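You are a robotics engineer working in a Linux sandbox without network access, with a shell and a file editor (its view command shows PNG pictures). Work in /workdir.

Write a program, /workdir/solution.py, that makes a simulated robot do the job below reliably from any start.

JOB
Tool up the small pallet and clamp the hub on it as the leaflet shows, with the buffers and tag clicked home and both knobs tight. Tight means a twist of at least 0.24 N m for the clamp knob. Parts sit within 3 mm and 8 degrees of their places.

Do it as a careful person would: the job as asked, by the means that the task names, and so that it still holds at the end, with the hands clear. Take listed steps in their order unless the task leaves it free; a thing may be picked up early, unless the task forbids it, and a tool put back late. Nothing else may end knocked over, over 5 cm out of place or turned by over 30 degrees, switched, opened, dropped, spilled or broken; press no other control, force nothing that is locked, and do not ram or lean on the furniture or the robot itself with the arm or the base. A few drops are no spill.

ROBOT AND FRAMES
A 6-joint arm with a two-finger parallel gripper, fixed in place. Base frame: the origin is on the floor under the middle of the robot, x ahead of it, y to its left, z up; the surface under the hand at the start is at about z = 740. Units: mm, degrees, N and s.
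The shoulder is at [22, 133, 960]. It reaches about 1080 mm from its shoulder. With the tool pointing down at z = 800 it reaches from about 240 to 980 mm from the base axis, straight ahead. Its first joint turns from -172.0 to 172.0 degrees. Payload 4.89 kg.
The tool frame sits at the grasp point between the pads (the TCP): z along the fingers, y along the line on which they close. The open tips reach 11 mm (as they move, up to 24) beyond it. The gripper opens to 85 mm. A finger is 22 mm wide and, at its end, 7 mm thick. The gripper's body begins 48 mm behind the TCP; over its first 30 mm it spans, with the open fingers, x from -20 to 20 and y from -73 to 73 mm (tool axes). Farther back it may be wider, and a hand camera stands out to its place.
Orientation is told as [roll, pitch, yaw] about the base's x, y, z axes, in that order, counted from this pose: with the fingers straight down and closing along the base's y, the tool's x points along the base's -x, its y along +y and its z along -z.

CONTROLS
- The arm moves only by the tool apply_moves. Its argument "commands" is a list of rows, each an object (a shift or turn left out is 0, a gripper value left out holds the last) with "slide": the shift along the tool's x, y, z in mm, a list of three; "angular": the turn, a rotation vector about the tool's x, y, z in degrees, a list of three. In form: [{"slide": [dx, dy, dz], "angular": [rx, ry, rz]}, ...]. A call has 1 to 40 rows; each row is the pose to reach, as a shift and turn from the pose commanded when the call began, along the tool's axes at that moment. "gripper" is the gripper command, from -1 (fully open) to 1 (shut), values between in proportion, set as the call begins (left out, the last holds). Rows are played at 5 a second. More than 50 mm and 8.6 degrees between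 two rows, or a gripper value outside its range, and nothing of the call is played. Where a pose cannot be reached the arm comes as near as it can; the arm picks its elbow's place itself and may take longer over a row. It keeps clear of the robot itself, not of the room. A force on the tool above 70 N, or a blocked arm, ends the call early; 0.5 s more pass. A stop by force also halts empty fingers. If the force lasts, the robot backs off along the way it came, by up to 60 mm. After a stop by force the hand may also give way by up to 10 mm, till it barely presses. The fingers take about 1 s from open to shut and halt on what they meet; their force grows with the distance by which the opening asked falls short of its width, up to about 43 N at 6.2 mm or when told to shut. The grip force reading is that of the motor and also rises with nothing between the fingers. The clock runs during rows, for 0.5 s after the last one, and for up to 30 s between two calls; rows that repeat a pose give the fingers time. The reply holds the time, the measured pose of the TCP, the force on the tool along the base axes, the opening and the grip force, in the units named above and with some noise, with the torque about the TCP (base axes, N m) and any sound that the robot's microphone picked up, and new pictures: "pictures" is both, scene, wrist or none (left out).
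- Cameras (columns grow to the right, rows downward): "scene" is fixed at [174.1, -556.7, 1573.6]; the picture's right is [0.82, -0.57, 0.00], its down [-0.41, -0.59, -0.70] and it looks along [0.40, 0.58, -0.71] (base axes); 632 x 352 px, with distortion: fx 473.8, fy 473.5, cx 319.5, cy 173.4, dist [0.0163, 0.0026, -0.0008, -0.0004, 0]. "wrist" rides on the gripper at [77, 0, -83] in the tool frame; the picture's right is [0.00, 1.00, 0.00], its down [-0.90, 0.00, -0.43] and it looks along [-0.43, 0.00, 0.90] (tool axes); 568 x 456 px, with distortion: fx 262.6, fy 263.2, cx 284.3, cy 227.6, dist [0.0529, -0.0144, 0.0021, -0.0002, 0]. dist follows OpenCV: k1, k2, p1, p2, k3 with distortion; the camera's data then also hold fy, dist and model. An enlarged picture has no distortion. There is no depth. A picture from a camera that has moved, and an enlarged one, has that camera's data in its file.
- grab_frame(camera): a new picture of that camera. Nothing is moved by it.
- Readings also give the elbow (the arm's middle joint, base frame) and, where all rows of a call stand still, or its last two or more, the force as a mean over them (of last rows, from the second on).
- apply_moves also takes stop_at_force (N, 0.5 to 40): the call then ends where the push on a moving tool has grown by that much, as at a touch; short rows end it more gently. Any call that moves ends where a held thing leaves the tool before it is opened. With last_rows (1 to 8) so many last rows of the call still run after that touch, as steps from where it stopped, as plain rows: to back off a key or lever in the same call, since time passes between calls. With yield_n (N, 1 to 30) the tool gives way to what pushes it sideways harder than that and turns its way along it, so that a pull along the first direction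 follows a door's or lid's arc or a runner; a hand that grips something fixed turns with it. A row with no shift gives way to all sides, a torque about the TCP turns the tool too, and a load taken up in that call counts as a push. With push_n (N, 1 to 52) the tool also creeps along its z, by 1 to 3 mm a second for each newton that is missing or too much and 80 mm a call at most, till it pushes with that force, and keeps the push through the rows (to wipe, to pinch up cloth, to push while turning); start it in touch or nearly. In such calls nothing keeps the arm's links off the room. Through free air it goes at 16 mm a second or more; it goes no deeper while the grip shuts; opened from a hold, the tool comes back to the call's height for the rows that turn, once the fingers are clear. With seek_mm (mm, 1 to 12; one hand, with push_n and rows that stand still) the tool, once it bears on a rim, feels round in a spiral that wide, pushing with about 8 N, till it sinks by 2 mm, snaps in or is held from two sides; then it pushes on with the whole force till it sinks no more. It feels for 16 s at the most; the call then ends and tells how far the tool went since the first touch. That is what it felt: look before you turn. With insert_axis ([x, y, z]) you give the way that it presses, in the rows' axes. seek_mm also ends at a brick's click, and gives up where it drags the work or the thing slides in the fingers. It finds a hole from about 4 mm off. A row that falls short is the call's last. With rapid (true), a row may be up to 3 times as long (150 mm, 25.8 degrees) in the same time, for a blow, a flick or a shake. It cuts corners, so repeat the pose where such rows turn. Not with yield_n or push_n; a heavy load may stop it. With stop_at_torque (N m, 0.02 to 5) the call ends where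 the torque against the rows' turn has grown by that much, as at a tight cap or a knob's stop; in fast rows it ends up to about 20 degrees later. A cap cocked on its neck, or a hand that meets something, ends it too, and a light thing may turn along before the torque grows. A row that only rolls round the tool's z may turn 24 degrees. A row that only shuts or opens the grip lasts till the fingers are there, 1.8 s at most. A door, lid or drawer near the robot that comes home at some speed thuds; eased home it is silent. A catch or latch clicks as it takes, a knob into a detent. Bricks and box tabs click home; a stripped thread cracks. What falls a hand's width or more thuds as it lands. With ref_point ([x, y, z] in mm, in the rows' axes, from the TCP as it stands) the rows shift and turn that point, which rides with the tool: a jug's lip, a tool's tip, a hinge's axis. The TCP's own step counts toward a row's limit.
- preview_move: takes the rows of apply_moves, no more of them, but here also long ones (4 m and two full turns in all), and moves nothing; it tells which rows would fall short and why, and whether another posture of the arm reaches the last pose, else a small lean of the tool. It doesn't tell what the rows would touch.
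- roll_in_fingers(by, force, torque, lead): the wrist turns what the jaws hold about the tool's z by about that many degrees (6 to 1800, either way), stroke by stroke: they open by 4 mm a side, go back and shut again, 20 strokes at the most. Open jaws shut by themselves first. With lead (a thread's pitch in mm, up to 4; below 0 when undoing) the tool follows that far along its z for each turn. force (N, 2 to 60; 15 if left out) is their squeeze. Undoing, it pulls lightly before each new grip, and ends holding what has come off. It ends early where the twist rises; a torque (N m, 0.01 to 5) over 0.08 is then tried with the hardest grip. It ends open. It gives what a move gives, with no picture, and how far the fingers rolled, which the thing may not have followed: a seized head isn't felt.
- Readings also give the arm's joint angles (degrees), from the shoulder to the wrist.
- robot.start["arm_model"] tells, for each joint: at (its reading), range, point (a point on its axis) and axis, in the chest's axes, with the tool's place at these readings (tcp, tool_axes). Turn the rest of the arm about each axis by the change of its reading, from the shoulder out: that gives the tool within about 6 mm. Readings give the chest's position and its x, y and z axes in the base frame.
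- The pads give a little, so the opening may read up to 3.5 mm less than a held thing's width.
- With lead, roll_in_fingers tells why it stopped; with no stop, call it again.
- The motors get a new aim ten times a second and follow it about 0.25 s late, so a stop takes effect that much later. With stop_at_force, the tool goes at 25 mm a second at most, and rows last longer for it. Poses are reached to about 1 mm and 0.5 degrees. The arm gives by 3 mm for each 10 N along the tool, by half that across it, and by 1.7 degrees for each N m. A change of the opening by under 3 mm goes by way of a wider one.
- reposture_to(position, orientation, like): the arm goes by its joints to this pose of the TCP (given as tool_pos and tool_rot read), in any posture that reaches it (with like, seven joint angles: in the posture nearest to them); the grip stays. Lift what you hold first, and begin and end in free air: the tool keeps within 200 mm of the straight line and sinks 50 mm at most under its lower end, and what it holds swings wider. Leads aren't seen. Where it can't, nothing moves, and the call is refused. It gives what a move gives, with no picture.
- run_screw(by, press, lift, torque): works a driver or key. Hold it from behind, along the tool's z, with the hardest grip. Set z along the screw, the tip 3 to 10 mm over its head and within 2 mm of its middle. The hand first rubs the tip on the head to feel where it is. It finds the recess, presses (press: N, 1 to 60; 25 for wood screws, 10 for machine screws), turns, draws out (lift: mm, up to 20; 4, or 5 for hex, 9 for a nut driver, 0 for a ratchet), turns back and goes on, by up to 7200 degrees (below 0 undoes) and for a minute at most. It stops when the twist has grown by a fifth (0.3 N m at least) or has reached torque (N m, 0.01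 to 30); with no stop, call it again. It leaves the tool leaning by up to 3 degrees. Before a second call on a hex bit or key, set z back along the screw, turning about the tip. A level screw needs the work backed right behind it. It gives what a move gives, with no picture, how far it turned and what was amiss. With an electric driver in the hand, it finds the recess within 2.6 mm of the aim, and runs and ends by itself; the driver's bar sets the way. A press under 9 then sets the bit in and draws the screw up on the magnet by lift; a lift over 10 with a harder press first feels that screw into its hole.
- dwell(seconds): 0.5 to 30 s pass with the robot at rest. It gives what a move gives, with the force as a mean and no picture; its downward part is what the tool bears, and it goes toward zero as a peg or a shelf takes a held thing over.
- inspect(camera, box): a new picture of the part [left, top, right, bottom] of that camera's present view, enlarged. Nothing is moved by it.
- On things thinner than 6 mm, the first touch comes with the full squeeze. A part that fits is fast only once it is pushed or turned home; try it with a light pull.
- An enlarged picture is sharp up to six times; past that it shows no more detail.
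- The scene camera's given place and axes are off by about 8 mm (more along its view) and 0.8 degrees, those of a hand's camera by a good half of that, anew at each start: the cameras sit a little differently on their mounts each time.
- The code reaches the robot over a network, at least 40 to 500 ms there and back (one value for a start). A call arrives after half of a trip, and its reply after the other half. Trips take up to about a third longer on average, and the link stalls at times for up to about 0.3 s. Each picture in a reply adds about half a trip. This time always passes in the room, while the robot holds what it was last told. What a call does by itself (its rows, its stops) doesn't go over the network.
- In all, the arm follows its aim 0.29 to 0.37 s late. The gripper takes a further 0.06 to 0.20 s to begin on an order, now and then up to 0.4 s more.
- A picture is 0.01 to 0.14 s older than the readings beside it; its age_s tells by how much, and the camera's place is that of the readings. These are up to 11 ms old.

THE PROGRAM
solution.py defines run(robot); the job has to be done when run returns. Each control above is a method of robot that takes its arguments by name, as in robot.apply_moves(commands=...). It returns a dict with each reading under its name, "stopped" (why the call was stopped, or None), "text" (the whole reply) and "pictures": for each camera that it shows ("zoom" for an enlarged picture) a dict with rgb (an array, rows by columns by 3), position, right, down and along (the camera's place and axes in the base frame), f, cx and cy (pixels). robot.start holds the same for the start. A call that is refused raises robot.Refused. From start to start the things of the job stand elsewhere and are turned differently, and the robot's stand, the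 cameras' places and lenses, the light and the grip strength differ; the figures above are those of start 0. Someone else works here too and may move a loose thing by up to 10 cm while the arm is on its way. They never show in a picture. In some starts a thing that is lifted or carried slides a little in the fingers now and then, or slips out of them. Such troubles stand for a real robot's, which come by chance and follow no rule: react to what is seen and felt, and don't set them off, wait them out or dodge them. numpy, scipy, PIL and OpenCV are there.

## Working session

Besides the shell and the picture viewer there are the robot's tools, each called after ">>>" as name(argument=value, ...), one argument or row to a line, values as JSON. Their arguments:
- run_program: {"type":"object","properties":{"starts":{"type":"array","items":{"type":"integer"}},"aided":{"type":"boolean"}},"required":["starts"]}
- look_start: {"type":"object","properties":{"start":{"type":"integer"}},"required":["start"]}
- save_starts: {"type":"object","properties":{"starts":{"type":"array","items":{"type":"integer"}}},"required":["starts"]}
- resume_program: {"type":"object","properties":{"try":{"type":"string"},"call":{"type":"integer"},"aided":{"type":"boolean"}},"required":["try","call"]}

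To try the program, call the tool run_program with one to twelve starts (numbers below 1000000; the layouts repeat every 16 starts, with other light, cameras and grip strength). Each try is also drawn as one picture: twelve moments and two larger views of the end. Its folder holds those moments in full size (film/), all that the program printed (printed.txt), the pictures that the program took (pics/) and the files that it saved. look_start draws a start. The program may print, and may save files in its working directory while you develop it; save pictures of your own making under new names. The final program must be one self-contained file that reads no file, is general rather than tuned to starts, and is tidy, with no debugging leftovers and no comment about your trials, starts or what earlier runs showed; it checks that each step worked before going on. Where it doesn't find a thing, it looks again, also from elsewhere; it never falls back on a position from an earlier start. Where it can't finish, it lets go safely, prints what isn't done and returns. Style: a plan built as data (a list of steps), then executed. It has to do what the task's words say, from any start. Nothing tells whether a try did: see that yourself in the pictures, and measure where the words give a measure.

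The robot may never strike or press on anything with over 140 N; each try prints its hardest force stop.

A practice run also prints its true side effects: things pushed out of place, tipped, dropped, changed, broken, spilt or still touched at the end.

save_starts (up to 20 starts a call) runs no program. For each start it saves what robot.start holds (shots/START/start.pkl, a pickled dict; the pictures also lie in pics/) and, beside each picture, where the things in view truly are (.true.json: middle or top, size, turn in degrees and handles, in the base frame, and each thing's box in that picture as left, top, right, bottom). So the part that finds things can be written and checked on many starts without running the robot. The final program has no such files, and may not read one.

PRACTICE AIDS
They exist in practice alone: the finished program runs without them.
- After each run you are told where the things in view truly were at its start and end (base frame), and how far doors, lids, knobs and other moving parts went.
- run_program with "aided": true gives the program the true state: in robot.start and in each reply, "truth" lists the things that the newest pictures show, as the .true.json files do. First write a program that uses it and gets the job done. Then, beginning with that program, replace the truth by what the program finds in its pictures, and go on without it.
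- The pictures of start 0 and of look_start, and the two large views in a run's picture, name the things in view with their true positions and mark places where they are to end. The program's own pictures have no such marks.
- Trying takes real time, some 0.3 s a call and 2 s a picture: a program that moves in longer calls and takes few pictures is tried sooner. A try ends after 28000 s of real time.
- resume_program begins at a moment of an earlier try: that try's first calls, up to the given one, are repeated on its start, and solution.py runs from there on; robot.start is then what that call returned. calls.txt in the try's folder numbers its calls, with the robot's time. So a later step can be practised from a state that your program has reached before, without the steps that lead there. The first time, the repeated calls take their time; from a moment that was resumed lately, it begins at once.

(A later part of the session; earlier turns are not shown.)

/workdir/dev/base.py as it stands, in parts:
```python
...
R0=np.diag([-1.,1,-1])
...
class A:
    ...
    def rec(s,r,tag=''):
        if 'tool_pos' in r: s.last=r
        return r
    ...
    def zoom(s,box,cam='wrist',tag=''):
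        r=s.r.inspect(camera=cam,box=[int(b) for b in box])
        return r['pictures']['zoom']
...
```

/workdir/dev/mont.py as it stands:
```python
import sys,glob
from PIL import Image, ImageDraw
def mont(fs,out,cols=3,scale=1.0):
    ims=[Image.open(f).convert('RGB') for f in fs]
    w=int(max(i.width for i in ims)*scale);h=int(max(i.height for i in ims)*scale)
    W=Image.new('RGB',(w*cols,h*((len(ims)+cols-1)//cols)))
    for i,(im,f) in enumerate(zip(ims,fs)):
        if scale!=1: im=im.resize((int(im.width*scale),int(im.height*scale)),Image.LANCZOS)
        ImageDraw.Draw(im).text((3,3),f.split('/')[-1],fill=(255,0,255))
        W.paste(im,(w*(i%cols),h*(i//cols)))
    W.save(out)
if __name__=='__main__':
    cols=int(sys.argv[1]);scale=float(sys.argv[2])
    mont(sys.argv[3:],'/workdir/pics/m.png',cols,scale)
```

View /workdir/pics/m1.png

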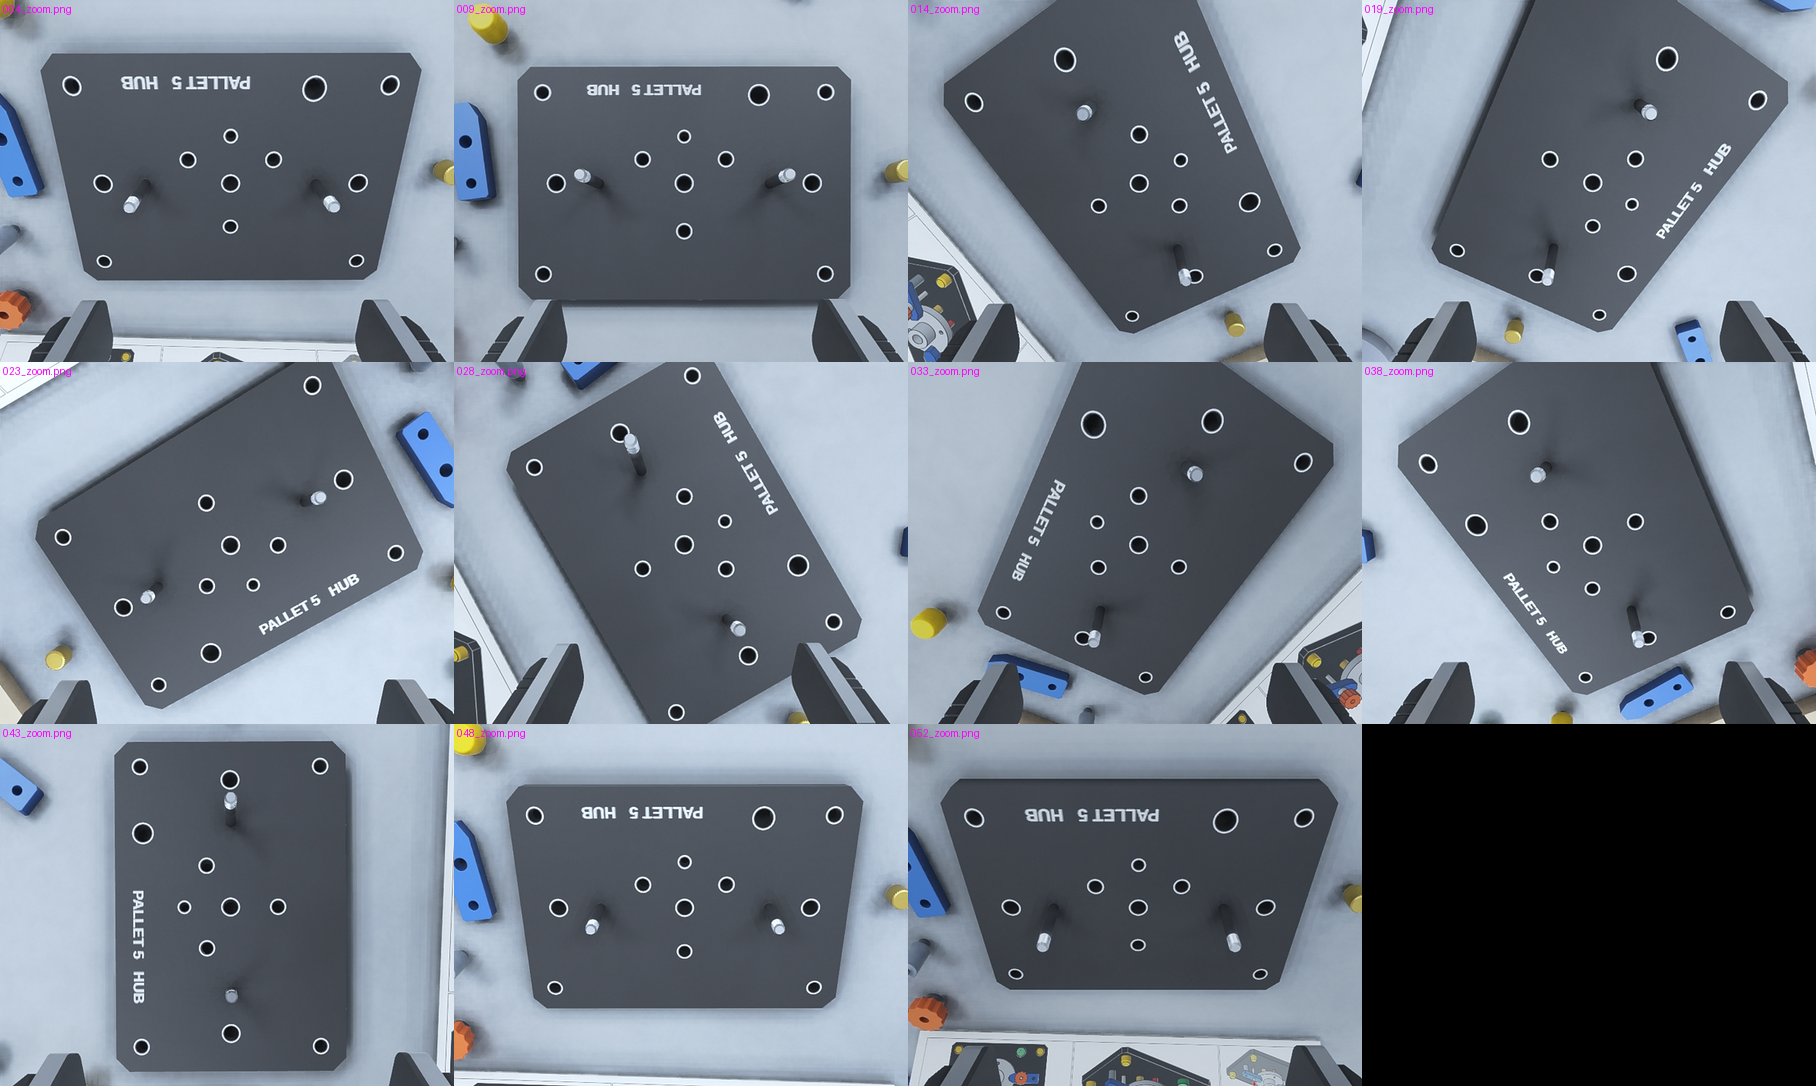

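View /workdir/pics/m.png

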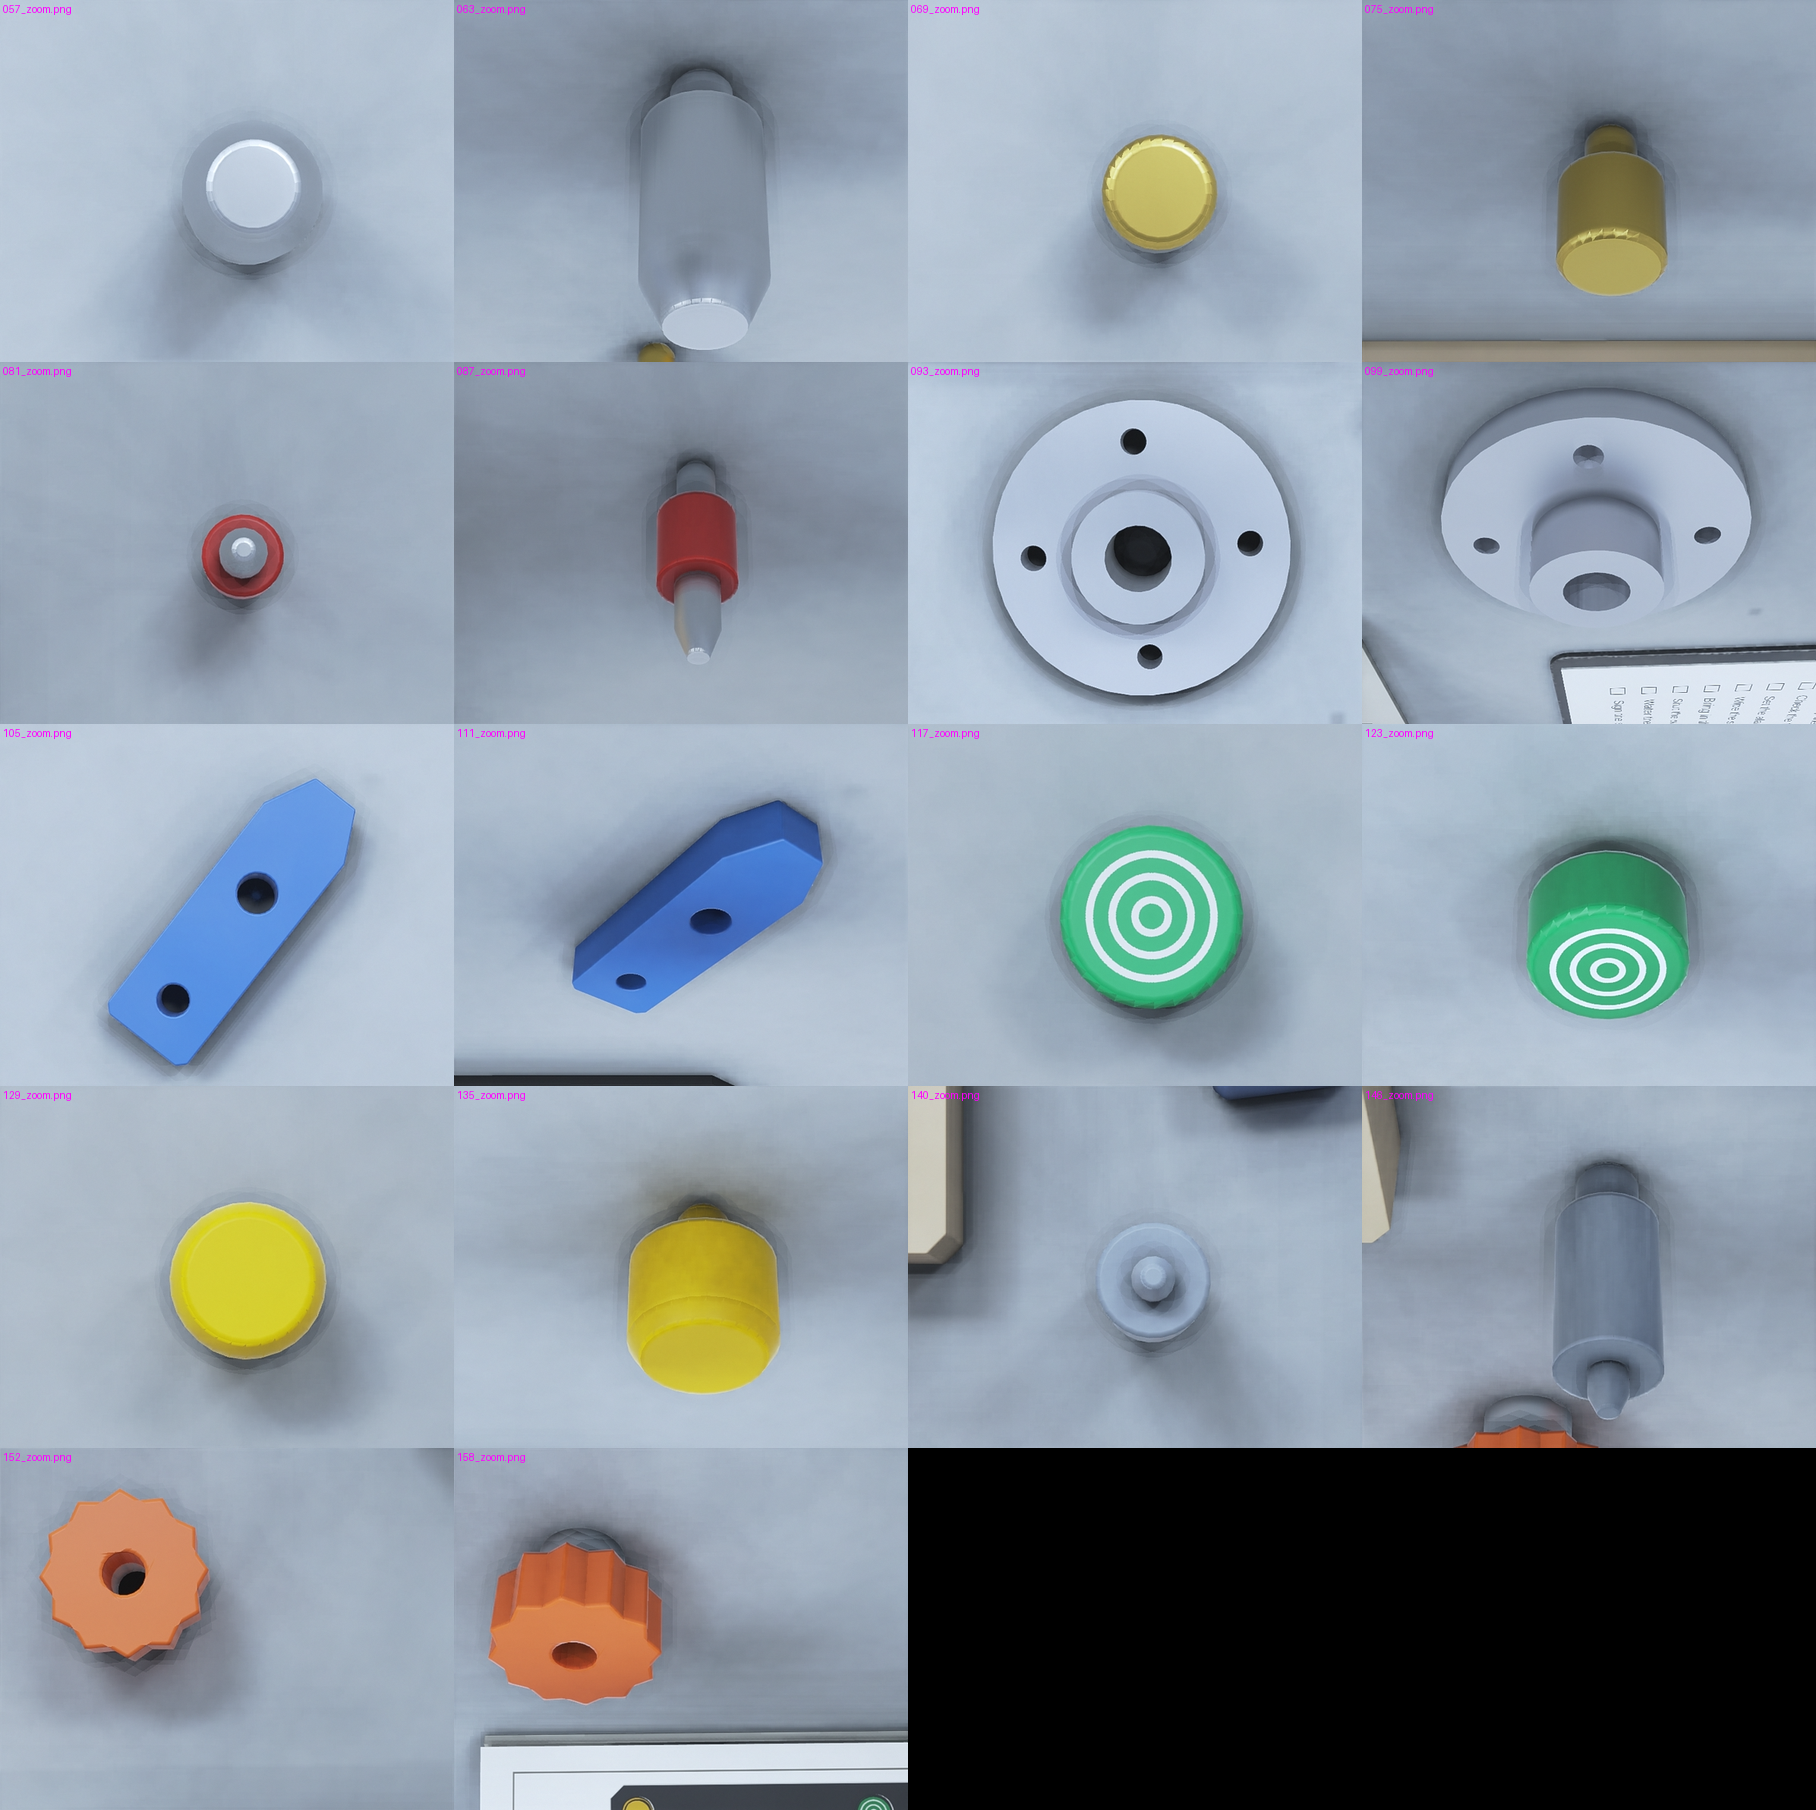

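```bash
cd /workdir; cat > dev/util.py <<'E'
import json,glob,numpy as np,cv2
from PIL import Image
def load(f):
    d=json.load(open(f.replace('.png','.json')))
    for k in ('position','right','down','along'): d[k]=np.array(d[k],float)
    d['rgb']=np.array(Image.open(f).convert('RGB')); d['file']=f
    return d
E
cat > dev/ba.py <<'E'
import sys; sys.path.insert(0,'/workdir/dev')
from util import *
from scipy.optimize import least_squares
from scipy.ndimage import map_coordinates, gaussian_filter
from scipy.spatial.transform import Rotation as Rot
pics=[load(f) for f in sorted(glob.glob('/workdir/runs/005_start0/pics/*zoom.png'))[:11]]
print({k:v for k,v in pics[0].items() if k!='rgb'})
H=np.array([[106,68],[-106,68],[-106,-68],[106,-68],[-56,-66],[0,0],[0,-35],[0,36],[31,-18],[-31,-18],[96,0],[-96,0]],float)
RR=np.array([5.5]*4+[7.5,6.5,4.5,5.5,5.5,5.5,6.5,6.5])
W=np.c_[660+H[:,1],50-H[:,0],np.full(12,756.)]
def cam(p,x):
    R=np.c_[p['right'],p['down'],p['along']]; u,_,v=np.linalg.svd(R); R=u@v
    return p['position']+R@x[:3], R@Rot.from_rotvec(x[3:6],degrees=True).as_matrix(), p['f']*(1+x[6])
def proj(p,x,P):
    c,R,f=cam(p,x); d=(P-c)@R
    return np.stack([p['cx']+f*d[...,0]/d[...,2],p['cy']+f*(1+x[7])*d[...,1]/d[...,2]],-1)
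x=np.zeros(8)
for it in range(3):
    obs=[]
    for i,p in enumerate(pics):
        g=p['rgb'].astype(float).mean(2)
        for j in range(12):
            th=np.linspace(0,2*np.pi,48,endpoint=False); U=np.c_[np.cos(th),np.sin(th),0*th]
            rng=6 if it==0 else 1.5
            o=np.stack(np.meshgrid(np.arange(-rng,rng+.1,.4),np.arange(-rng,rng+.1,.4),[0]),-1).reshape(-1,3)
            def S(P):
                uv=proj(p,x,P); return map_coordinates(g,[uv[...,1],uv[...,0]],order=1,cval=np.nan)
            sc=np.median(S(W[j]+o[:,None]+U*RR[j])-S(W[j]+o[:,None]+U*(RR[j]-2)),1)
            if np.isnan(sc).all(): continue
            c=W[j]+o[np.nanargmax(sc)]
            rs=RR[j]+np.linspace(-2,2,41)
            v=S(c+U[:,None]*rs[:,None])
            if np.isnan(v).any(): continue
            base=np.maximum(v[:,0],v[:,-1])[:,None]; w=np.clip(v-base-0.3*(v.max(1,keepdims=True)-base),0,None)
            if (w.sum(1)<100).any(): continue
            r=(w*rs).sum(1)/w.sum(1)
            A=np.c_[U[:,:2],np.ones(48)]; s=np.linalg.lstsq(A,r,rcond=None)[0]
            if np.std(r-A@s)>.15: continue
            obs.append((i,j,*proj(p,x,c+[s[0],s[1],0]),s[2]))
    obs=np.array(obs)
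    def res(q):
        W=q[8:].reshape(12,3)
        return np.concatenate([(proj(p,q[:8],W[obs[obs[:,0]==i,1].astype(int)])-obs[obs[:,0]==i,2:4]).ravel() for i,p in enumerate(pics)])
    s=least_squares(res,np.r_[x,W.ravel()],x_scale='jac'); x=s.x[:8]; W=s.x[8:].reshape(12,3)
    RR=np.array([np.median(obs[obs[:,1]==j,4]) for j in range(12)])
    print(len(obs),np.std(s.fun),x.round(4)); 
print(np.sqrt(np.diag(np.linalg.inv(s.jac.T@s.jac)))[:11]*np.std(s.fun))
print(np.c_[W,W-W[5],RR].round(2))
r=s.fun.reshape(-1,2)
for i in range(11): print(i,r[obs[:,0]==i].mean(0).round(2),r[obs[:,0]==i].std(0).round(2),pics[i]['f'],pics[i]['cx'],pics[i]['cy'])
np.save('/workdir/dev/he0.npy',x)
E
python3 -c "
import numpy as np; np.set_printoptions(suppress=True,linewidth=150); exec(open('dev/ba.py').read())"
cat dev/base.py > solution.py; cat >> solution.py <<'E'
def run(robot):
    a=A(robot)
    cmd=a.p.copy()
    def mv(d,n=1,hold=0,**kw):
        nonlocal cmd
        d=np.array(d,float); p0=a.p; t0=a.last['clock']
        rows=[dict(slide=list(R0.T@d*k/n)) for k in range(1,n+1)]; rows+=[rows[-1]]*hold
        r=a.rec(robot.apply_moves(commands=rows,**kw)); p1=a.p; t1=r['clock']
        cmd=cmd+d
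        r=a.rec(robot.dwell(seconds=0.5))
        print(d,n,hold,kw,'err',(a.p-cmd).round(1),'step err',(a.p-p0-d).round(1),'settle',(a.p-p1).round(1),r['tool_rot'],round(t1-t0,1))
    for i in range(3): mv([0,0,0])
    mv([200,-100,-50],8)
    for i in range(3): mv([0,0,0])
    for i in range(4): mv([0.5,0,0])
    for i in range(4): mv([0,2,0])
    for i in range(4): mv([0,0,-5])
    for i in range(4): mv([0,0,10*(-1)**i])
    for i in range(4): mv([0,0,20*(-1)**i])
    for i in range(4): mv([0,0,20*(-1)**i],10)
    for i in range(4): mv([0,0,40*(-1)**i],1)
    for i in range(4): mv([0,0,40*(-1)**i],20,2)
    for i in range(4): mv([0,0,20*(-1)**i],4,stop_at_force=5)
    for i in range(4): mv([0,100*(-1)**i,0],4)
    for g in (-0.5,0,0.2,0.4,0.5,0.6,0.8,1):
        r=robot.apply_moves(commands=[{}],gripper=g); print(g,r['opening'],r['grasp_force'],r['clock'],r['tool_pos'])
        a.zoom([150,200,418,415])
E
```

```text
{'position': array([ 581.9,   49.1, 1003.4]), 'right': array([ 0.0014,  1.    , -0.0014]), 'down': array([ 0.9031, -0.0007,  0.4294]), 'along': array([ 0.4294, -0.0019, -0.9031]), 'f': 421.6, 'cx': 283.4, 'cy': 284.5, 'age_s': 0.114, 'file': '/workdir/runs/005_start0/pics/004_zoom.png'}
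123 0.16840168890270812 [-2.6287 -3.5567  2.748  -0.1208  0.0573  0.3385  0.0053 -0.0002]
123 0.16815791264298538 [-2.6294 -3.559   2.7508 -0.1209  0.0574  0.3379  0.0053 -0.0002]
123 0.16822633366368303 [-2.629  -3.5589  2.7509 -0.1209  0.0573  0.338   0.0053 -0.0002]
[0.05739214 0.06302284 0.20436171 0.01274887 0.01627286 0.06798385 0.00123817 0.00022959 0.16827713 0.17887459 0.13038274]
[[ 726.49  -56.35  756.46   67.23 -105.57   -0.01    5.58]
 [ 727.58  154.36  756.22   68.33  105.14   -0.25    5.58]
 [ 592.21  155.03  756.36  -67.05  105.81   -0.12    5.58]
 [ 591.15  -55.72  756.53  -68.1  -104.94    0.06    5.59]
 [ 593.93  105.21  756.42  -65.33   55.99   -0.05    7.52]
 [ 659.26   49.22  756.47    0.      0.      0.      6.52]
 [ 624.47   49.39  756.49  -34.79    0.17    0.02    4.53]
 [ 695.04   49.04  756.42   35.78   -0.18   -0.06    5.53]
 [ 641.21   18.34  756.49  -18.05  -30.88    0.02    5.54]
 [ 641.52   80.46  756.44  -17.73   31.24   -0.03    5.54]
 [ 658.8   -46.21  756.44   -0.45  -95.43   -0.04    6.53]
 [ 659.74  144.73  756.44    0.49   95.51   -0.03    6.57]]
0 [-0.02 -0.16] [0.1  0.08] 421.6 283.4 284.5
1 [-0.37  0.02] [0.12 0.05] 426.0 285.0 282.7
2 [-0.1   0.13] [0.09 0.05] 424.6 282.7 288.0
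3 [-0.26  0.13] [0.11 0.03] 423.0 285.7 285.3
4 [0.2  0.13] [0.06 0.04] 486.4 285.2 292.8
5 [ 0.03 -0.1 ] [0.03 0.06] 361.6 284.1 273.9
6 [0.24 0.1 ] [0.06 0.07] 423.0 286.5 285.3
7 [ 0.14 -0.1 ] [0.08 0.09] 424.6 284.2 283.3
8 [-0.12 -0.05] [0.06 0.08] 519.5 285.3 299.4
9 [0.04 0.02] [0.04 0.06] 645.8 285.7 315.2
10 [ 0.21 -0.08] [0.09 0.06] 492.4 283.4 296.3
```

>>> run_program(
  starts=[0],
)

```text
start 0: the program ran to its end; ended at 134 s after 110 calls; force stops 0; side effects: none; picture: runs/006_start0/film.png
truly, at the start (base frame, mm): small pallet middle [660.0, 50.0, 773.0], turned -90.0 degrees; rest pad middle [542.0, 338.0, 752.0], turned -16.0 degrees; rest pad middle [726.0, 433.0, 752.0], turned -16.0 degrees; rest pad middle [651.0, 212.0, 752.0], turned 65.0 degrees; centre pin middle [462.0, 347.0, 763.0], turned 121.0 degrees; index pin middle [620.0, 480.0, 758.0], turned 41.0 degrees; heel post middle [740.0, -329.0, 762.0], turned 27.0 degrees; strap clamp middle [477.0, 156.0, 746.0], turned -38.0 degrees; heel post middle [705.0, -133.0, 762.0], turned 60.0 degrees; strap clamp middle [635.0, -116.0, 746.0], turned 7.0 degrees; flanged hub middle [781.0, 346.0, 756.0], turned -86.0 degrees; corner buffer middle [542.0, -95.0, 753.0], turned 65.0 degrees; corner buffer middle [815.0, -317.0, 753.0], turned -98.0 degrees; corner buffer middle [507.0, -180.0, 753.0], turned -40.0 degrees; corner buffer middle [814.0, -248.0, 753.0], turned -20.0 degrees; data tag middle [464.0, -74.0, 750.0], turned -127.0 degrees
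truly, at the end (base frame, mm): small pallet middle [660.0, 50.0, 773.0], turned -90.0 degrees; rest pad middle [542.0, 338.0, 752.0], turned -16.0 degrees; rest pad middle [726.0, 433.0, 752.0], turned -16.0 degrees; rest pad middle [651.0, 212.0, 752.0], turned 65.0 degrees; centre pin middle [462.0, 347.0, 763.0], turned 121.0 degrees; index pin middle [620.0, 480.0, 758.0], turned 41.0 degrees; heel post middle [740.0, -329.0, 762.0], turned 27.0 degrees; strap clamp middle [477.0, 156.0, 746.0], turned -38.0 degrees; heel post middle [705.0, -133.0, 762.0], turned 60.0 degrees; strap clamp middle [635.0, -116.0, 746.0], turned 7.0 degrees; flanged hub middle [781.0, 346.0, 756.0], turned -86.0 degrees; corner buffer middle [542.0, -95.0, 753.0], turned 65.0 degrees; corner buffer middle [815.0, -317.0, 753.0], turned -98.0 degrees; corner buffer middle [507.0, -180.0, 753.0], turned -40.0 degrees; corner buffer middle [814.0, -248.0, 753.0], turned -20.0 degrees; data tag middle [464.0, -74.0, 750.0], turned -127.0 degrees
{} err [-1.   0.3 -0.1] step err [-1.6  0.4 -0.4] settle [0.  0.  0.2] [0.0, 0.0, 0.0] 2.7
[ 0.  0. 20.] 10 0 {} err [ 0.2  0.  -0.4] step err [ 1.2 -0.3 -0.3] settle [ 0.  -0.1 -0.2] [0.0, 0.0, 0.0] 2.7
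[  0.   0. -20.] 10 0 {} err [-0.1 -0.5  0.4] step err [-0.3 -0.5  0.8] settle [0.  0.  0.1] [0.0, 0.0, 0.0] 2.7
[ 0.  0. 40.] 1 0 {} err [-0.4  1.2 -0.4] step err [-0.3  1.7 -0.8] settle [ 0.1  0.  -0.3] [0.0, 0.0, 0.0] 0.9
[  0.   0. -40.] 1 0 {} err [-1.7  0.8 -2.6] step err [-1.3 -0.4 -2.2] settle [0.  0.  0.3] [0.0, 0.0, 0.0] 0.9
[ 0.  0. 40.] 1 0 {} err [-1.5 -0.2 -3.3] step err [ 0.2 -1.  -0.7] settle [ 0.1  0.  -0.2] [0.0, 0.0, 0.0] 0.9
[  0.   0. -40.] 1 0 {} err [-0.1  1.1 -2.1] step err [1.4 1.3 1.2] settle [0.  0.  0.1] [0.0, 0.0, 0.0] 0.9
[ 0.  0. 40.] 20 2 {} err [-0.1  0.5 -0.2] step err [ 0.  -0.6  1.9] settle [ 0.   0.  -0.1] [0.0, 0.0, 0.0] 5.1
[  0.   0. -40.] 20 2 {} err [ 0.2 -0.2  0.2] step err [ 0.3 -0.7  0.4] settle [0. 0. 0.] [0.0, 0.0, 0.0] 5.1
[ 0.  0. 40.] 20 2 {} err [-0.1 -0.5 -0.3] step err [-0.3 -0.3 -0.5] settle [-0.1  0.   0. ] [0.0, 0.0, 0.0] 5.1
[  0.   0. -40.] 20 2 {} err [0.2 0.4 0.4] step err [0.3 0.9 0.7] settle [0. 0. 0.] [0.0, 0.0, 0.0] 5.0
[ 0.  0. 20.] 4 0 {'stop_at_force': 5} err [-0.1 -0.3  0.2] step err [-0.3 -0.7 -0.2] settle [0.  0.2 0. ] [0.0, 0.0, 0.0] 1.5
[  0.   0. -20.] 4 0 {'stop_at_force': 5} err [-0.3  0.   0.9] step err [-0.2  0.3  0.7] settle [-0.1  0.   0.2] [0.0, 0.0, 0.0] 1.5
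[ 0.  0. 20.] 4 0 {'stop_at_force': 5} err [ 0.2 -0.5 -0.8] step err [ 0.5 -0.5 -1.7] settle [ 0.1  0.  -0.1] [0.0, 0.0, 0.0] 1.5
[  0.   0. -20.] 4 0 {'stop_at_force': 5} err [-0.4  0.1 -0.3] step err [-0.6  0.6  0.5] settle [0.  0.1 0. ] [0.0, 0.0, 0.0] 1.4
[  0. 100.   0.] 4 0 {} err [0.4 0.1 1.2] step err [0.8 0.  1.5] settle [ 0.1 -0.5  0.1] [0.0, 0.0, 0.0] 1.5
[   0. -100.    0.] 4 0 {} err [-0.6  0.3  0.2] step err [-1.   0.2 -1. ] settle [ 0.   0.4 -0.1] [0.0, 0.0, 0.0] 1.5
[  0. 100.   0.] 4 0 {} err [-1.5 -0.5 -0.5] step err [-0.9 -0.8 -0.7] settle [-0.1 -0.1 -0.1] [0.0, 0.0, 0.0] 1.5
[   0. -100.    0.] 4 0 {} err [0.4 1.2 0.1] step err [1.9 1.7 0.6] settle [ 0.   0.3 -0.1] [0.0, 0.0, 0.0] 1.5
-0.5 64.2 0.0 124.8 [583.3, 140.7, 937.9]
0 42.5 0.1 126.2 [583.3, 140.7, 937.9]
0.2 34.2 0.1 127.5 [583.3, 140.7, 937.9]
0.4 25.1 0.0 128.7 [583.3, 140.7, 937.9]
0.5 20.9 0.0 130.3 [583.3, 140.7, 937.9]
0.6 17.0 0.0 131.5 [583.3, 140.7, 937.9]
0.8 8.0 0.1 132.9 [583.3, 140.7, 937.9]
1 0.3 32.8 134.2 [583.3, 140.7, 937.9]
```

```bash
cd /workdir; cat runs/006_start0/printed.txt;  python3 dev/mont.py 4 0.8 runs/006_start0/pics/*zoom.png
```

```text
[0. 0. 0.] 1 0 {} err [-0.1  0.   0. ] step err [-0.1  0.   0. ] settle [0. 0. 0.] [0.0, 0.0, 0.0] 1.5
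[0. 0. 0.] 1 0 {} err [-0.1  0.   0. ] step err [0. 0. 0.] settle [0. 0. 0.] [0.0, 0.0, 0.0] 0.9
[0. 0. 0.] 1 0 {} err [-0.1 -0.1  0. ] step err [ 0.  -0.1  0. ] settle [ 0.  -0.1  0. ] [0.0, 0.0, 0.0] 0.9
[ 200. -100.  -50.] 8 0 {} err [-0.9  0.2  0.1] step err [-0.8  0.3  0.1] settle [-0.1  0.  -0.1] [0.0, 0.0, 0.0] 2.3
[0. 0. 0.] 1 0 {} err [-0.9  0.2  0.2] step err [0.  0.  0.1] settle [0. 0. 0.] [0.0, 0.0, 0.0] 0.9
[0. 0. 0.] 1 0 {} err [-0.9  0.2  0.2] step err [0. 0. 0.] settle [0. 0. 0.] [0.0, 0.0, 0.0] 1.0
[0. 0. 0.] 1 0 {} err [-0.9  0.2  0.2] step err [0. 0. 0.] settle [0. 0. 0.] [0.0, 0.0, 0.0] 0.9
[0.5 0.  0. ] 1 0 {} err [-0.6 -0.4  0.2] step err [ 0.3 -0.6  0. ] settle [0.  0.1 0. ] [0.0, 0.0, 0.0] 0.9
[0.5 0.  0. ] 1 0 {} err [ 0.1 -0.2  0.1] step err [ 0.7  0.2 -0.1] settle [0. 0. 0.] [0.0, 0.0, 0.0] 0.9
[0.5 0.  0. ] 1 0 {} err [-0.4 -0.2  0.1] step err [-0.5  0.   0. ] settle [0. 0. 0.] [0.0, 0.0, 0.0] 0.9
[0.5 0.  0. ] 1 0 {} err [-0.3  0.9  0.2] step err [0.1 1.1 0.1] settle [-0.1  0.   0. ] [0.0, 0.0, 0.0] 0.9
[0. 2. 0.] 1 0 {} err [0.  0.7 0.1] step err [ 0.3 -0.2 -0.1] settle [ 0.1  0.1 -0.1] [0.0, 0.0, 0.0] 0.9
[0. 2. 0.] 1 0 {} err [-0.3  0.2  0.1] step err [-0.3 -0.5  0. ] settle [0. 0. 0.] [0.0, 0.0, 0.0] 0.9
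[0. 2. 0.] 1 0 {} err [-0.6 -0.2 -0.8] step err [-0.3 -0.4 -0.9] settle [0.  0.  0.1] [0.0, 0.0, 0.0] 0.9
[0. 2. 0.] 1 0 {} err [-0.2 -0.1  0.3] step err [0.4 0.1 1.1] settle [0. 0. 0.] [0.0, 0.0, 0.0] 0.9
[ 0.  0. -5.] 1 0 {} err [-0.3  0.   0.3] step err [-0.1  0.1  0. ] settle [0.  0.  0.1] [0.0, 0.0, 0.0] 0.9
[ 0.  0. -5.] 1 0 {} err [-0.2 -0.1 -0.1] step err [ 0.1 -0.1 -0.4] settle [0.  0.  0.2] [0.0, 0.0, 0.0] 0.9
[ 0.  0. -5.] 1 0 {} err [-0.2  0.1  0.2] step err [0.  0.2 0.3] settle [-0.1  0.  -0.2] [0.0, 0.0, 0.0] 0.9
[ 0.  0. -5.] 1 0 {} err [-0.3  0.  -0.1] step err [-0.1 -0.1 -0.3] settle [0. 0. 0.] [0.0, 0.0, 0.0] 0.9
[ 0.  0. 10.] 1 0 {} err [-0.8  0.4  0.5] step err [-0.5  0.4  0.6] settle [0.  0.  0.1] [0.0, 0.0, 0.0] 0.9
[  0.   0. -10.] 1 0 {} err [0.2 0.3 0.6] step err [ 1.  -0.1  0.1] settle [-0.1  0.1 -0.1] [0.0, 0.0, 0.0] 0.8
[ 0.  0. 10.] 1 0 {} err [0.3 0.5 0.5] step err [ 0.1  0.2 -0.1] settle [-0.2 -0.4  0.6] [0.0, 0.0, 0.0] 0.9
[  0.   0. -10.] 1 0 {} err [0.5 0.7 1.1] step err [0.2 0.2 0.6] settle [-0.2  0.   0. ] [0.0, 0.0, 0.0] 0.9
[ 0.  0. 20.] 1 0 {} err [-0.3  0.1  0.9] step err [-0.8 -0.6 -0.2] settle [0.  0.1 0.3] [0.0, 0.0, 0.0] 0.9
[  0.   0. -20.] 1 0 {} err [-1.3  0.5  0.9] step err [-1.   0.4  0. ] settle [-0.1  0.   0.1] [0.0, 0.0, 0.0] 0.9
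[ 0.  0. 20.] 1 0 {} err [-1.6 -0.2  0.5] step err [-0.3 -0.7 -0.4] settle [ 0.2  0.  -0.2] [0.0, 0.0, 0.0] 0.9
[  0.   0. -20.] 1 0 {} err [-1.1  0.7  0.7] step err [0.5 0.9 0.2] settle [-0.1 -0.1  0.1] [0.0, 0.0, 0.0] 0.9
[ 0.  0. 20.] 10 0 {} err [ 0.6 -0.1  0.3] step err [ 1.7 -0.8 -0.4] settle [ 0.   0.  -0.3] [0.0, 0.0, 0.0] 2.7
[  0.   0. -20.] 10 0 {} err [-1.   0.3 -0.1] step err [-1.6  0.4 -0.4] settle [0.  0.  0.2] [0.0, 0.0, 0.0] 2.7
[ 0.  0. 20.] 10 0 {} err [ 0.2  0.  -0.4] step err [ 1.2 -0.3 -0.3] settle [ 0.  -0.1 -0.2] [0.0, 0.0, 0.0] 2.7
[  0.   0. -20.] 10 0 {} err [-0.1 -0.5  0.4] step err [-0.3 -0.5  0.8] settle [0.  0.  0.1] [0.0, 0.0, 0.0] 2.7
[ 0.  0. 40.] 1 0 {} err [-0.4  1.2 -0.4] step err [-0.3  1.7 -0.8] settle [ 0.1  0.  -0.3] [0.0, 0.0, 0.0] 0.9
[  0.   0. -40.] 1 0 {} err [-1.7  0.8 -2.6] step err [-1.3 -0.4 -2.2] settle [0.  0.  0.3] [0.0, 0.0, 0.0] 0.9
[ 0.  0. 40.] 1 0 {} err [-1.5 -0.2 -3.3] step err [ 0.2 -1.  -0.7] settle [ 0.1  0.  -0.2] [0.0, 0.0, 0.0] 0.9
[  0.   0. -40.] 1 0 {} err [-0.1  1.1 -2.1] step err [1.4 1.3 1.2] settle [0.  0.  0.1] [0.0, 0.0, 0.0] 0.9
[ 0.  0. 40.] 20 2 {} err [-0.1  0.5 -0.2] step err [ 0.  -0.6  1.9] settle [ 0.   0.  -0.1] [0.0, 0.0, 0.0] 5.1
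[  0.   0. -40.] 20 2 {} err [ 0.2 -0.2  0.2] step err [ 0.3 -0.7  0.4] settle [0. 0. 0.] [0.0, 0.0, 0.0] 5.1
[ 0.  0. 40.] 20 2 {} err [-0.1 -0.5 -0.3] step err [-0.3 -0.3 -0.5] settle [-0.1  0.   0. ] [0.0, 0.0, 0.0] 5.1
[  0.   0. -40.] 20 2 {} err [0.2 0.4 0.4] step err [0.3 0.9 0.7] settle [0. 0. 0.] [0.0, 0.0, 0.0] 5.0
[ 0.  0. 20.] 4 0 {'stop_at_force': 5} err [-0.1 -0.3  0.2] step err [-0.3 -0.7 -0.2] settle [0.  0.2 0. ] [0.0, 0.0, 0.0] 1.5
[  0.   0. -20.] 4 0 {'stop_at_force': 5} err [-0.3  0.   0.9] step err [-0.2  0.3  0.7] settle [-0.1  0.   0.2] [0.0, 0.0, 0.0] 1.5
[ 0.  0. 20.] 4 0 {'stop_at_force': 5} err [ 0.2 -0.5 -0.8] step err [ 0.5 -0.5 -1.7] settle [ 0.1  0.  -0.1] [0.0, 0.0, 0.0] 1.5
[  0.   0. -20.] 4 0 {'stop_at_force': 5} err [-0.4  0.1 -0.3] step err [-0.6  0.6  0.5] settle [0.  0.1 0. ] [0.0, 0.0, 0.0] 1.4
[  0. 100.   0.] 4 0 {} err [0.4 0.1 1.2] step err [0.8 0.  1.5] settle [ 0.1 -0.5  0.1] [0.0, 0.0, 0.0] 1.5
[   0. -100.    0.] 4 0 {} err [-0.6  0.3  0.2] step err [-1.   0.2 -1. ] settle [ 0.   0.4 -0.1] [0.0, 0.0, 0.0] 1.5
[  0. 100.   0.] 4 0 {} err [-1.5 -0.5 -0.5] step err [-0.9 -0.8 -0.7] settle [-0.1 -0.1 -0.1] [0.0, 0.0, 0.0] 1.5
[   0. -100.    0.] 4 0 {} err [0.4 1.2 0.1] step err [1.9 1.7 0.6] settle [ 0.   0.3 -0.1] [0.0, 0.0, 0.0] 1.5
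-0.5 64.2 0.0 124.8 [583.3, 140.7, 937.9]
0 42.5 0.1 126.2 [583.3, 140.7, 937.9]
0.2 34.2 0.1 127.5 [583.3, 140.7, 937.9]
0.4 25.1 0.0 128.7 [583.3, 140.7, 937.9]
0.5 20.9 0.0 130.3 [583.3, 140.7, 937.9]
0.6 17.0 0.0 131.5 [583.3, 140.7, 937.9]
0.8 8.0 0.1 132.9 [583.3, 140.7, 937.9]
1 0.3 32.8 134.2 [583.3, 140.7, 937.9]
```

View /workdir/pics/m.png

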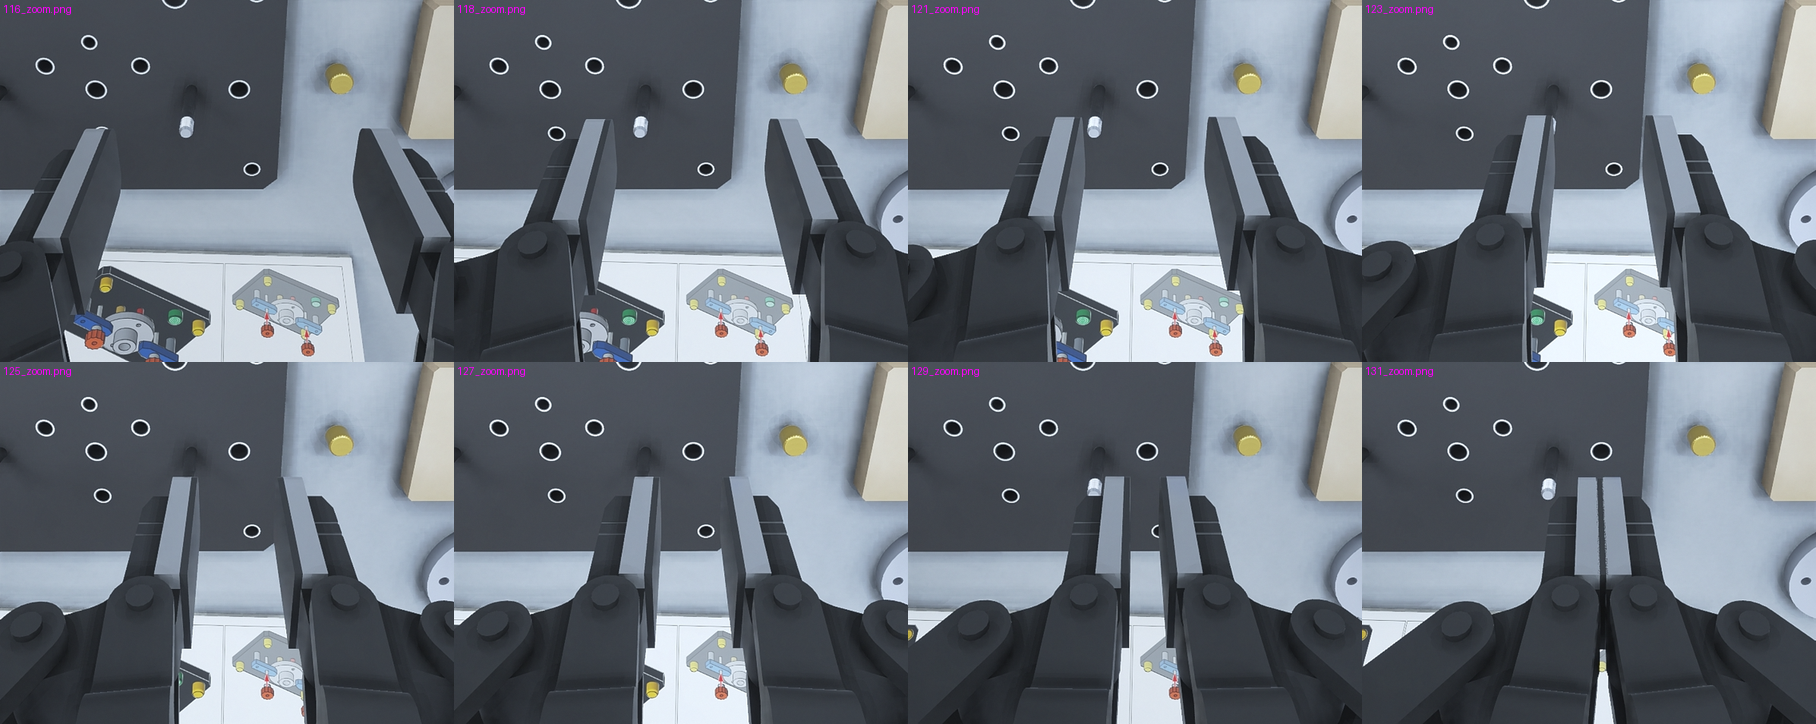

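```bash
cd /workdir; python3 -c "
import json,pickle,numpy as np
np.set_printoptions(suppress=True,linewidth=150)
for i in range(16):
    T={}
    for c in ('scene','wrist'):
        for t in json.load(open(f'shots/{i}/pics/000_{c}.true.json'))['things']:
            T[(t['name'],tuple(t['centre']))]=t
    d=pickle.load(open(f'shots/{i}/start.pkl','rb'))
    m=d['arm_model'];P=np.array(m['point'])
    C=np.array([t['centre'] for t in T.values()])[:,:2]-P[0,:2]
    r=np.hypot(*C.T);az=np.degrees(np.arctan2(C[:,1],C[:,0]))
    D=np.linalg.norm(C[1:,None]-C[None,1:],axis=2)+1e3*np.eye(15)
    print(i,P[0],np.linalg.norm(np.diff(np.r_[P,[m['tcp']]],axis=0),axis=1).round(0),'pal',C[0],'r',r.min().round(),r.max().round(),'az',az.min().round(),az.max().round(),C.min(0),C.max(0),D.min().round())
"
cat > dev/prof.py <<'E'
import sys; sys.path.insert(0,'/workdir/dev')
from util import *
from scipy.spatial.transform import Rotation as Rot
x=np.load('/workdir/dev/he0.npy')
def cam(p):
    R=np.c_[p['right'],p['down'],p['along']]; u,_,v=np.linalg.svd(R); R=u@v
    return p['position']+R@x[:3], R@Rot.from_rotvec(x[3:6],degrees=True).as_matrix(), p['f']*(1+x[6])
def proj(p,P):
    c,R,f=cam(p); d=(P-c)@R
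    return np.stack([p['cx']+f*d[...,0]/d[...,2],p['cy']+f*d[...,1]/d[...,2]],-1)
fs=sorted(glob.glob('/workdir/runs/005_start0/pics/*zoom.png'))[11:]
parts=dict(centre=[462,347,763],pad=[542,338,752],index=[620,480,758],hub=[781,346,756],strap=[477,156,746],tag=[464,-74,750],buf=[507,-180,753],post=[705,-133,762],knob=[777,-149,752])
out=[]
for k,(n,P) in enumerate(parts.items()):
    if n not in('strap','hub','knob'): continue
    p=load(fs[2*k]); z={'strap':752,'hub':750,'knob':766}[n]+.45
    g=np.arange(-55,55,1/6); X,Y=np.meshgrid(g,g)
    a=np.radians({'strap':-38,'hub':-86,'knob':0}[n])
    Q=np.stack([P[0]+X*np.cos(a)-Y*np.sin(a),P[1]+X*np.sin(a)+Y*np.cos(a),0*X+z],-1)
    uv=proj(p,Q).astype(np.float32); im=cv2.remap(p['rgb'],uv[...,0],uv[...,1],1)
    im[30::60,::3]=(255,0,0);im[::3,30::60]=(255,0,0); out.append(im)
Image.fromarray(np.hstack(out)).save('/workdir/pics/m.png')
E
python3 dev/prof.py
```

```text
0 [60.  0.  0.] [138.   0. 445. 392. 127. 141. 142.] pal [600.  50.] r 411.0 819.0 az -26.0 41.0 [ 402. -329.] [755. 480.] 69.0
1 [60.  0.  0.] [138.   0. 445. 392. 127. 141. 142.] pal [605. 149.] r 428.0 935.0 az -29.0 50.0 [ 362. -323.] [766. 570.] 63.0
2 [60.  0.  0.] [138.   0. 445. 392. 127. 141. 142.] pal [418. 186.] r 421.0 898.0 az -20.0 52.0 [ 418. -196.] [724. 654.] 48.0
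3 [60.  0.  0.] [138.   0. 445. 392. 127. 141. 142.] pal [518. 498.] r 477.0 976.0 az 11.0 75.0 [172. 152.] [925. 857.] 116.0
4 [60.  0.  0.] [138.   0. 445. 392. 127. 141. 142.] pal [499. 252.] r 408.0 916.0 az -19.0 53.0 [ 402. -192.] [751. 669.] 50.0
5 [60.  0.  0.] [138.   0. 445. 392. 127. 141. 142.] pal [650. 300.] r 453.0 1048.0 az -14.0 54.0 [ 388. -161.] [870. 705.] 36.0
6 [60.  0.  0.] [138.   0. 445. 392. 127. 141. 142.] pal [596. 210.] r 430.0 995.0 az -19.0 39.0 [ 427. -206.] [859. 627.] 47.0
7 [60.  0.  0.] [138.   0. 445. 392. 127. 141. 142.] pal [580. 303.] r 488.0 1030.0 az -13.0 48.0 [ 457. -142.] [770. 737.] 47.0
8 [60.  0.  0.] [138.   0. 445. 392. 127. 141. 142.] pal [601. 147.] r 432.0 880.0 az -25.0 42.0 [ 424. -316.] [782. 548.] 46.0
9 [60.  0.  0.] [138.   0. 445. 392. 127. 141. 142.] pal [610. 355.] r 464.0 1041.0 az -5.0 54.0 [428. -48.] [779. 807.] 43.0
10 [60.  0.  0.] [138.   0. 445. 392. 127. 141. 142.] pal [600. 200.] r 409.0 885.0 az -19.0 56.0 [ 408. -211.] [728. 659.] 52.0
11 [60.  0.  0.] [138.   0. 445. 392. 127. 141. 142.] pal [600. 350.] r 417.0 997.0 az -9.0 57.0 [367. -78.] [723. 745.] 43.0
12 [60.  0.  0.] [138.   0. 445. 392. 127. 141. 142.] pal [650. 200.] r 493.0 973.0 az -21.0 48.0 [ 430. -216.] [825. 630.] 62.0
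13 [60.  0.  0.] [138.   0. 445. 392. 127. 141. 142.] pal [626. 229.] r 370.0 1015.0 az -16.0 60.0 [ 357. -177.] [771. 694.] 39.0
14 [60.  0.  0.] [138.   0. 445. 392. 127. 141. 142.] pal [550. 137.] r 434.0 896.0 az -27.0 42.0 [ 381. -305.] [753. 551.] 49.0
15 [60.  0.  0.] [138.   0. 445. 392. 127. 141. 142.] pal [605. 269.] r 367.0 1000.0 az -11.0 55.0 [ 355. -151.] [781. 758.] 51.0
```

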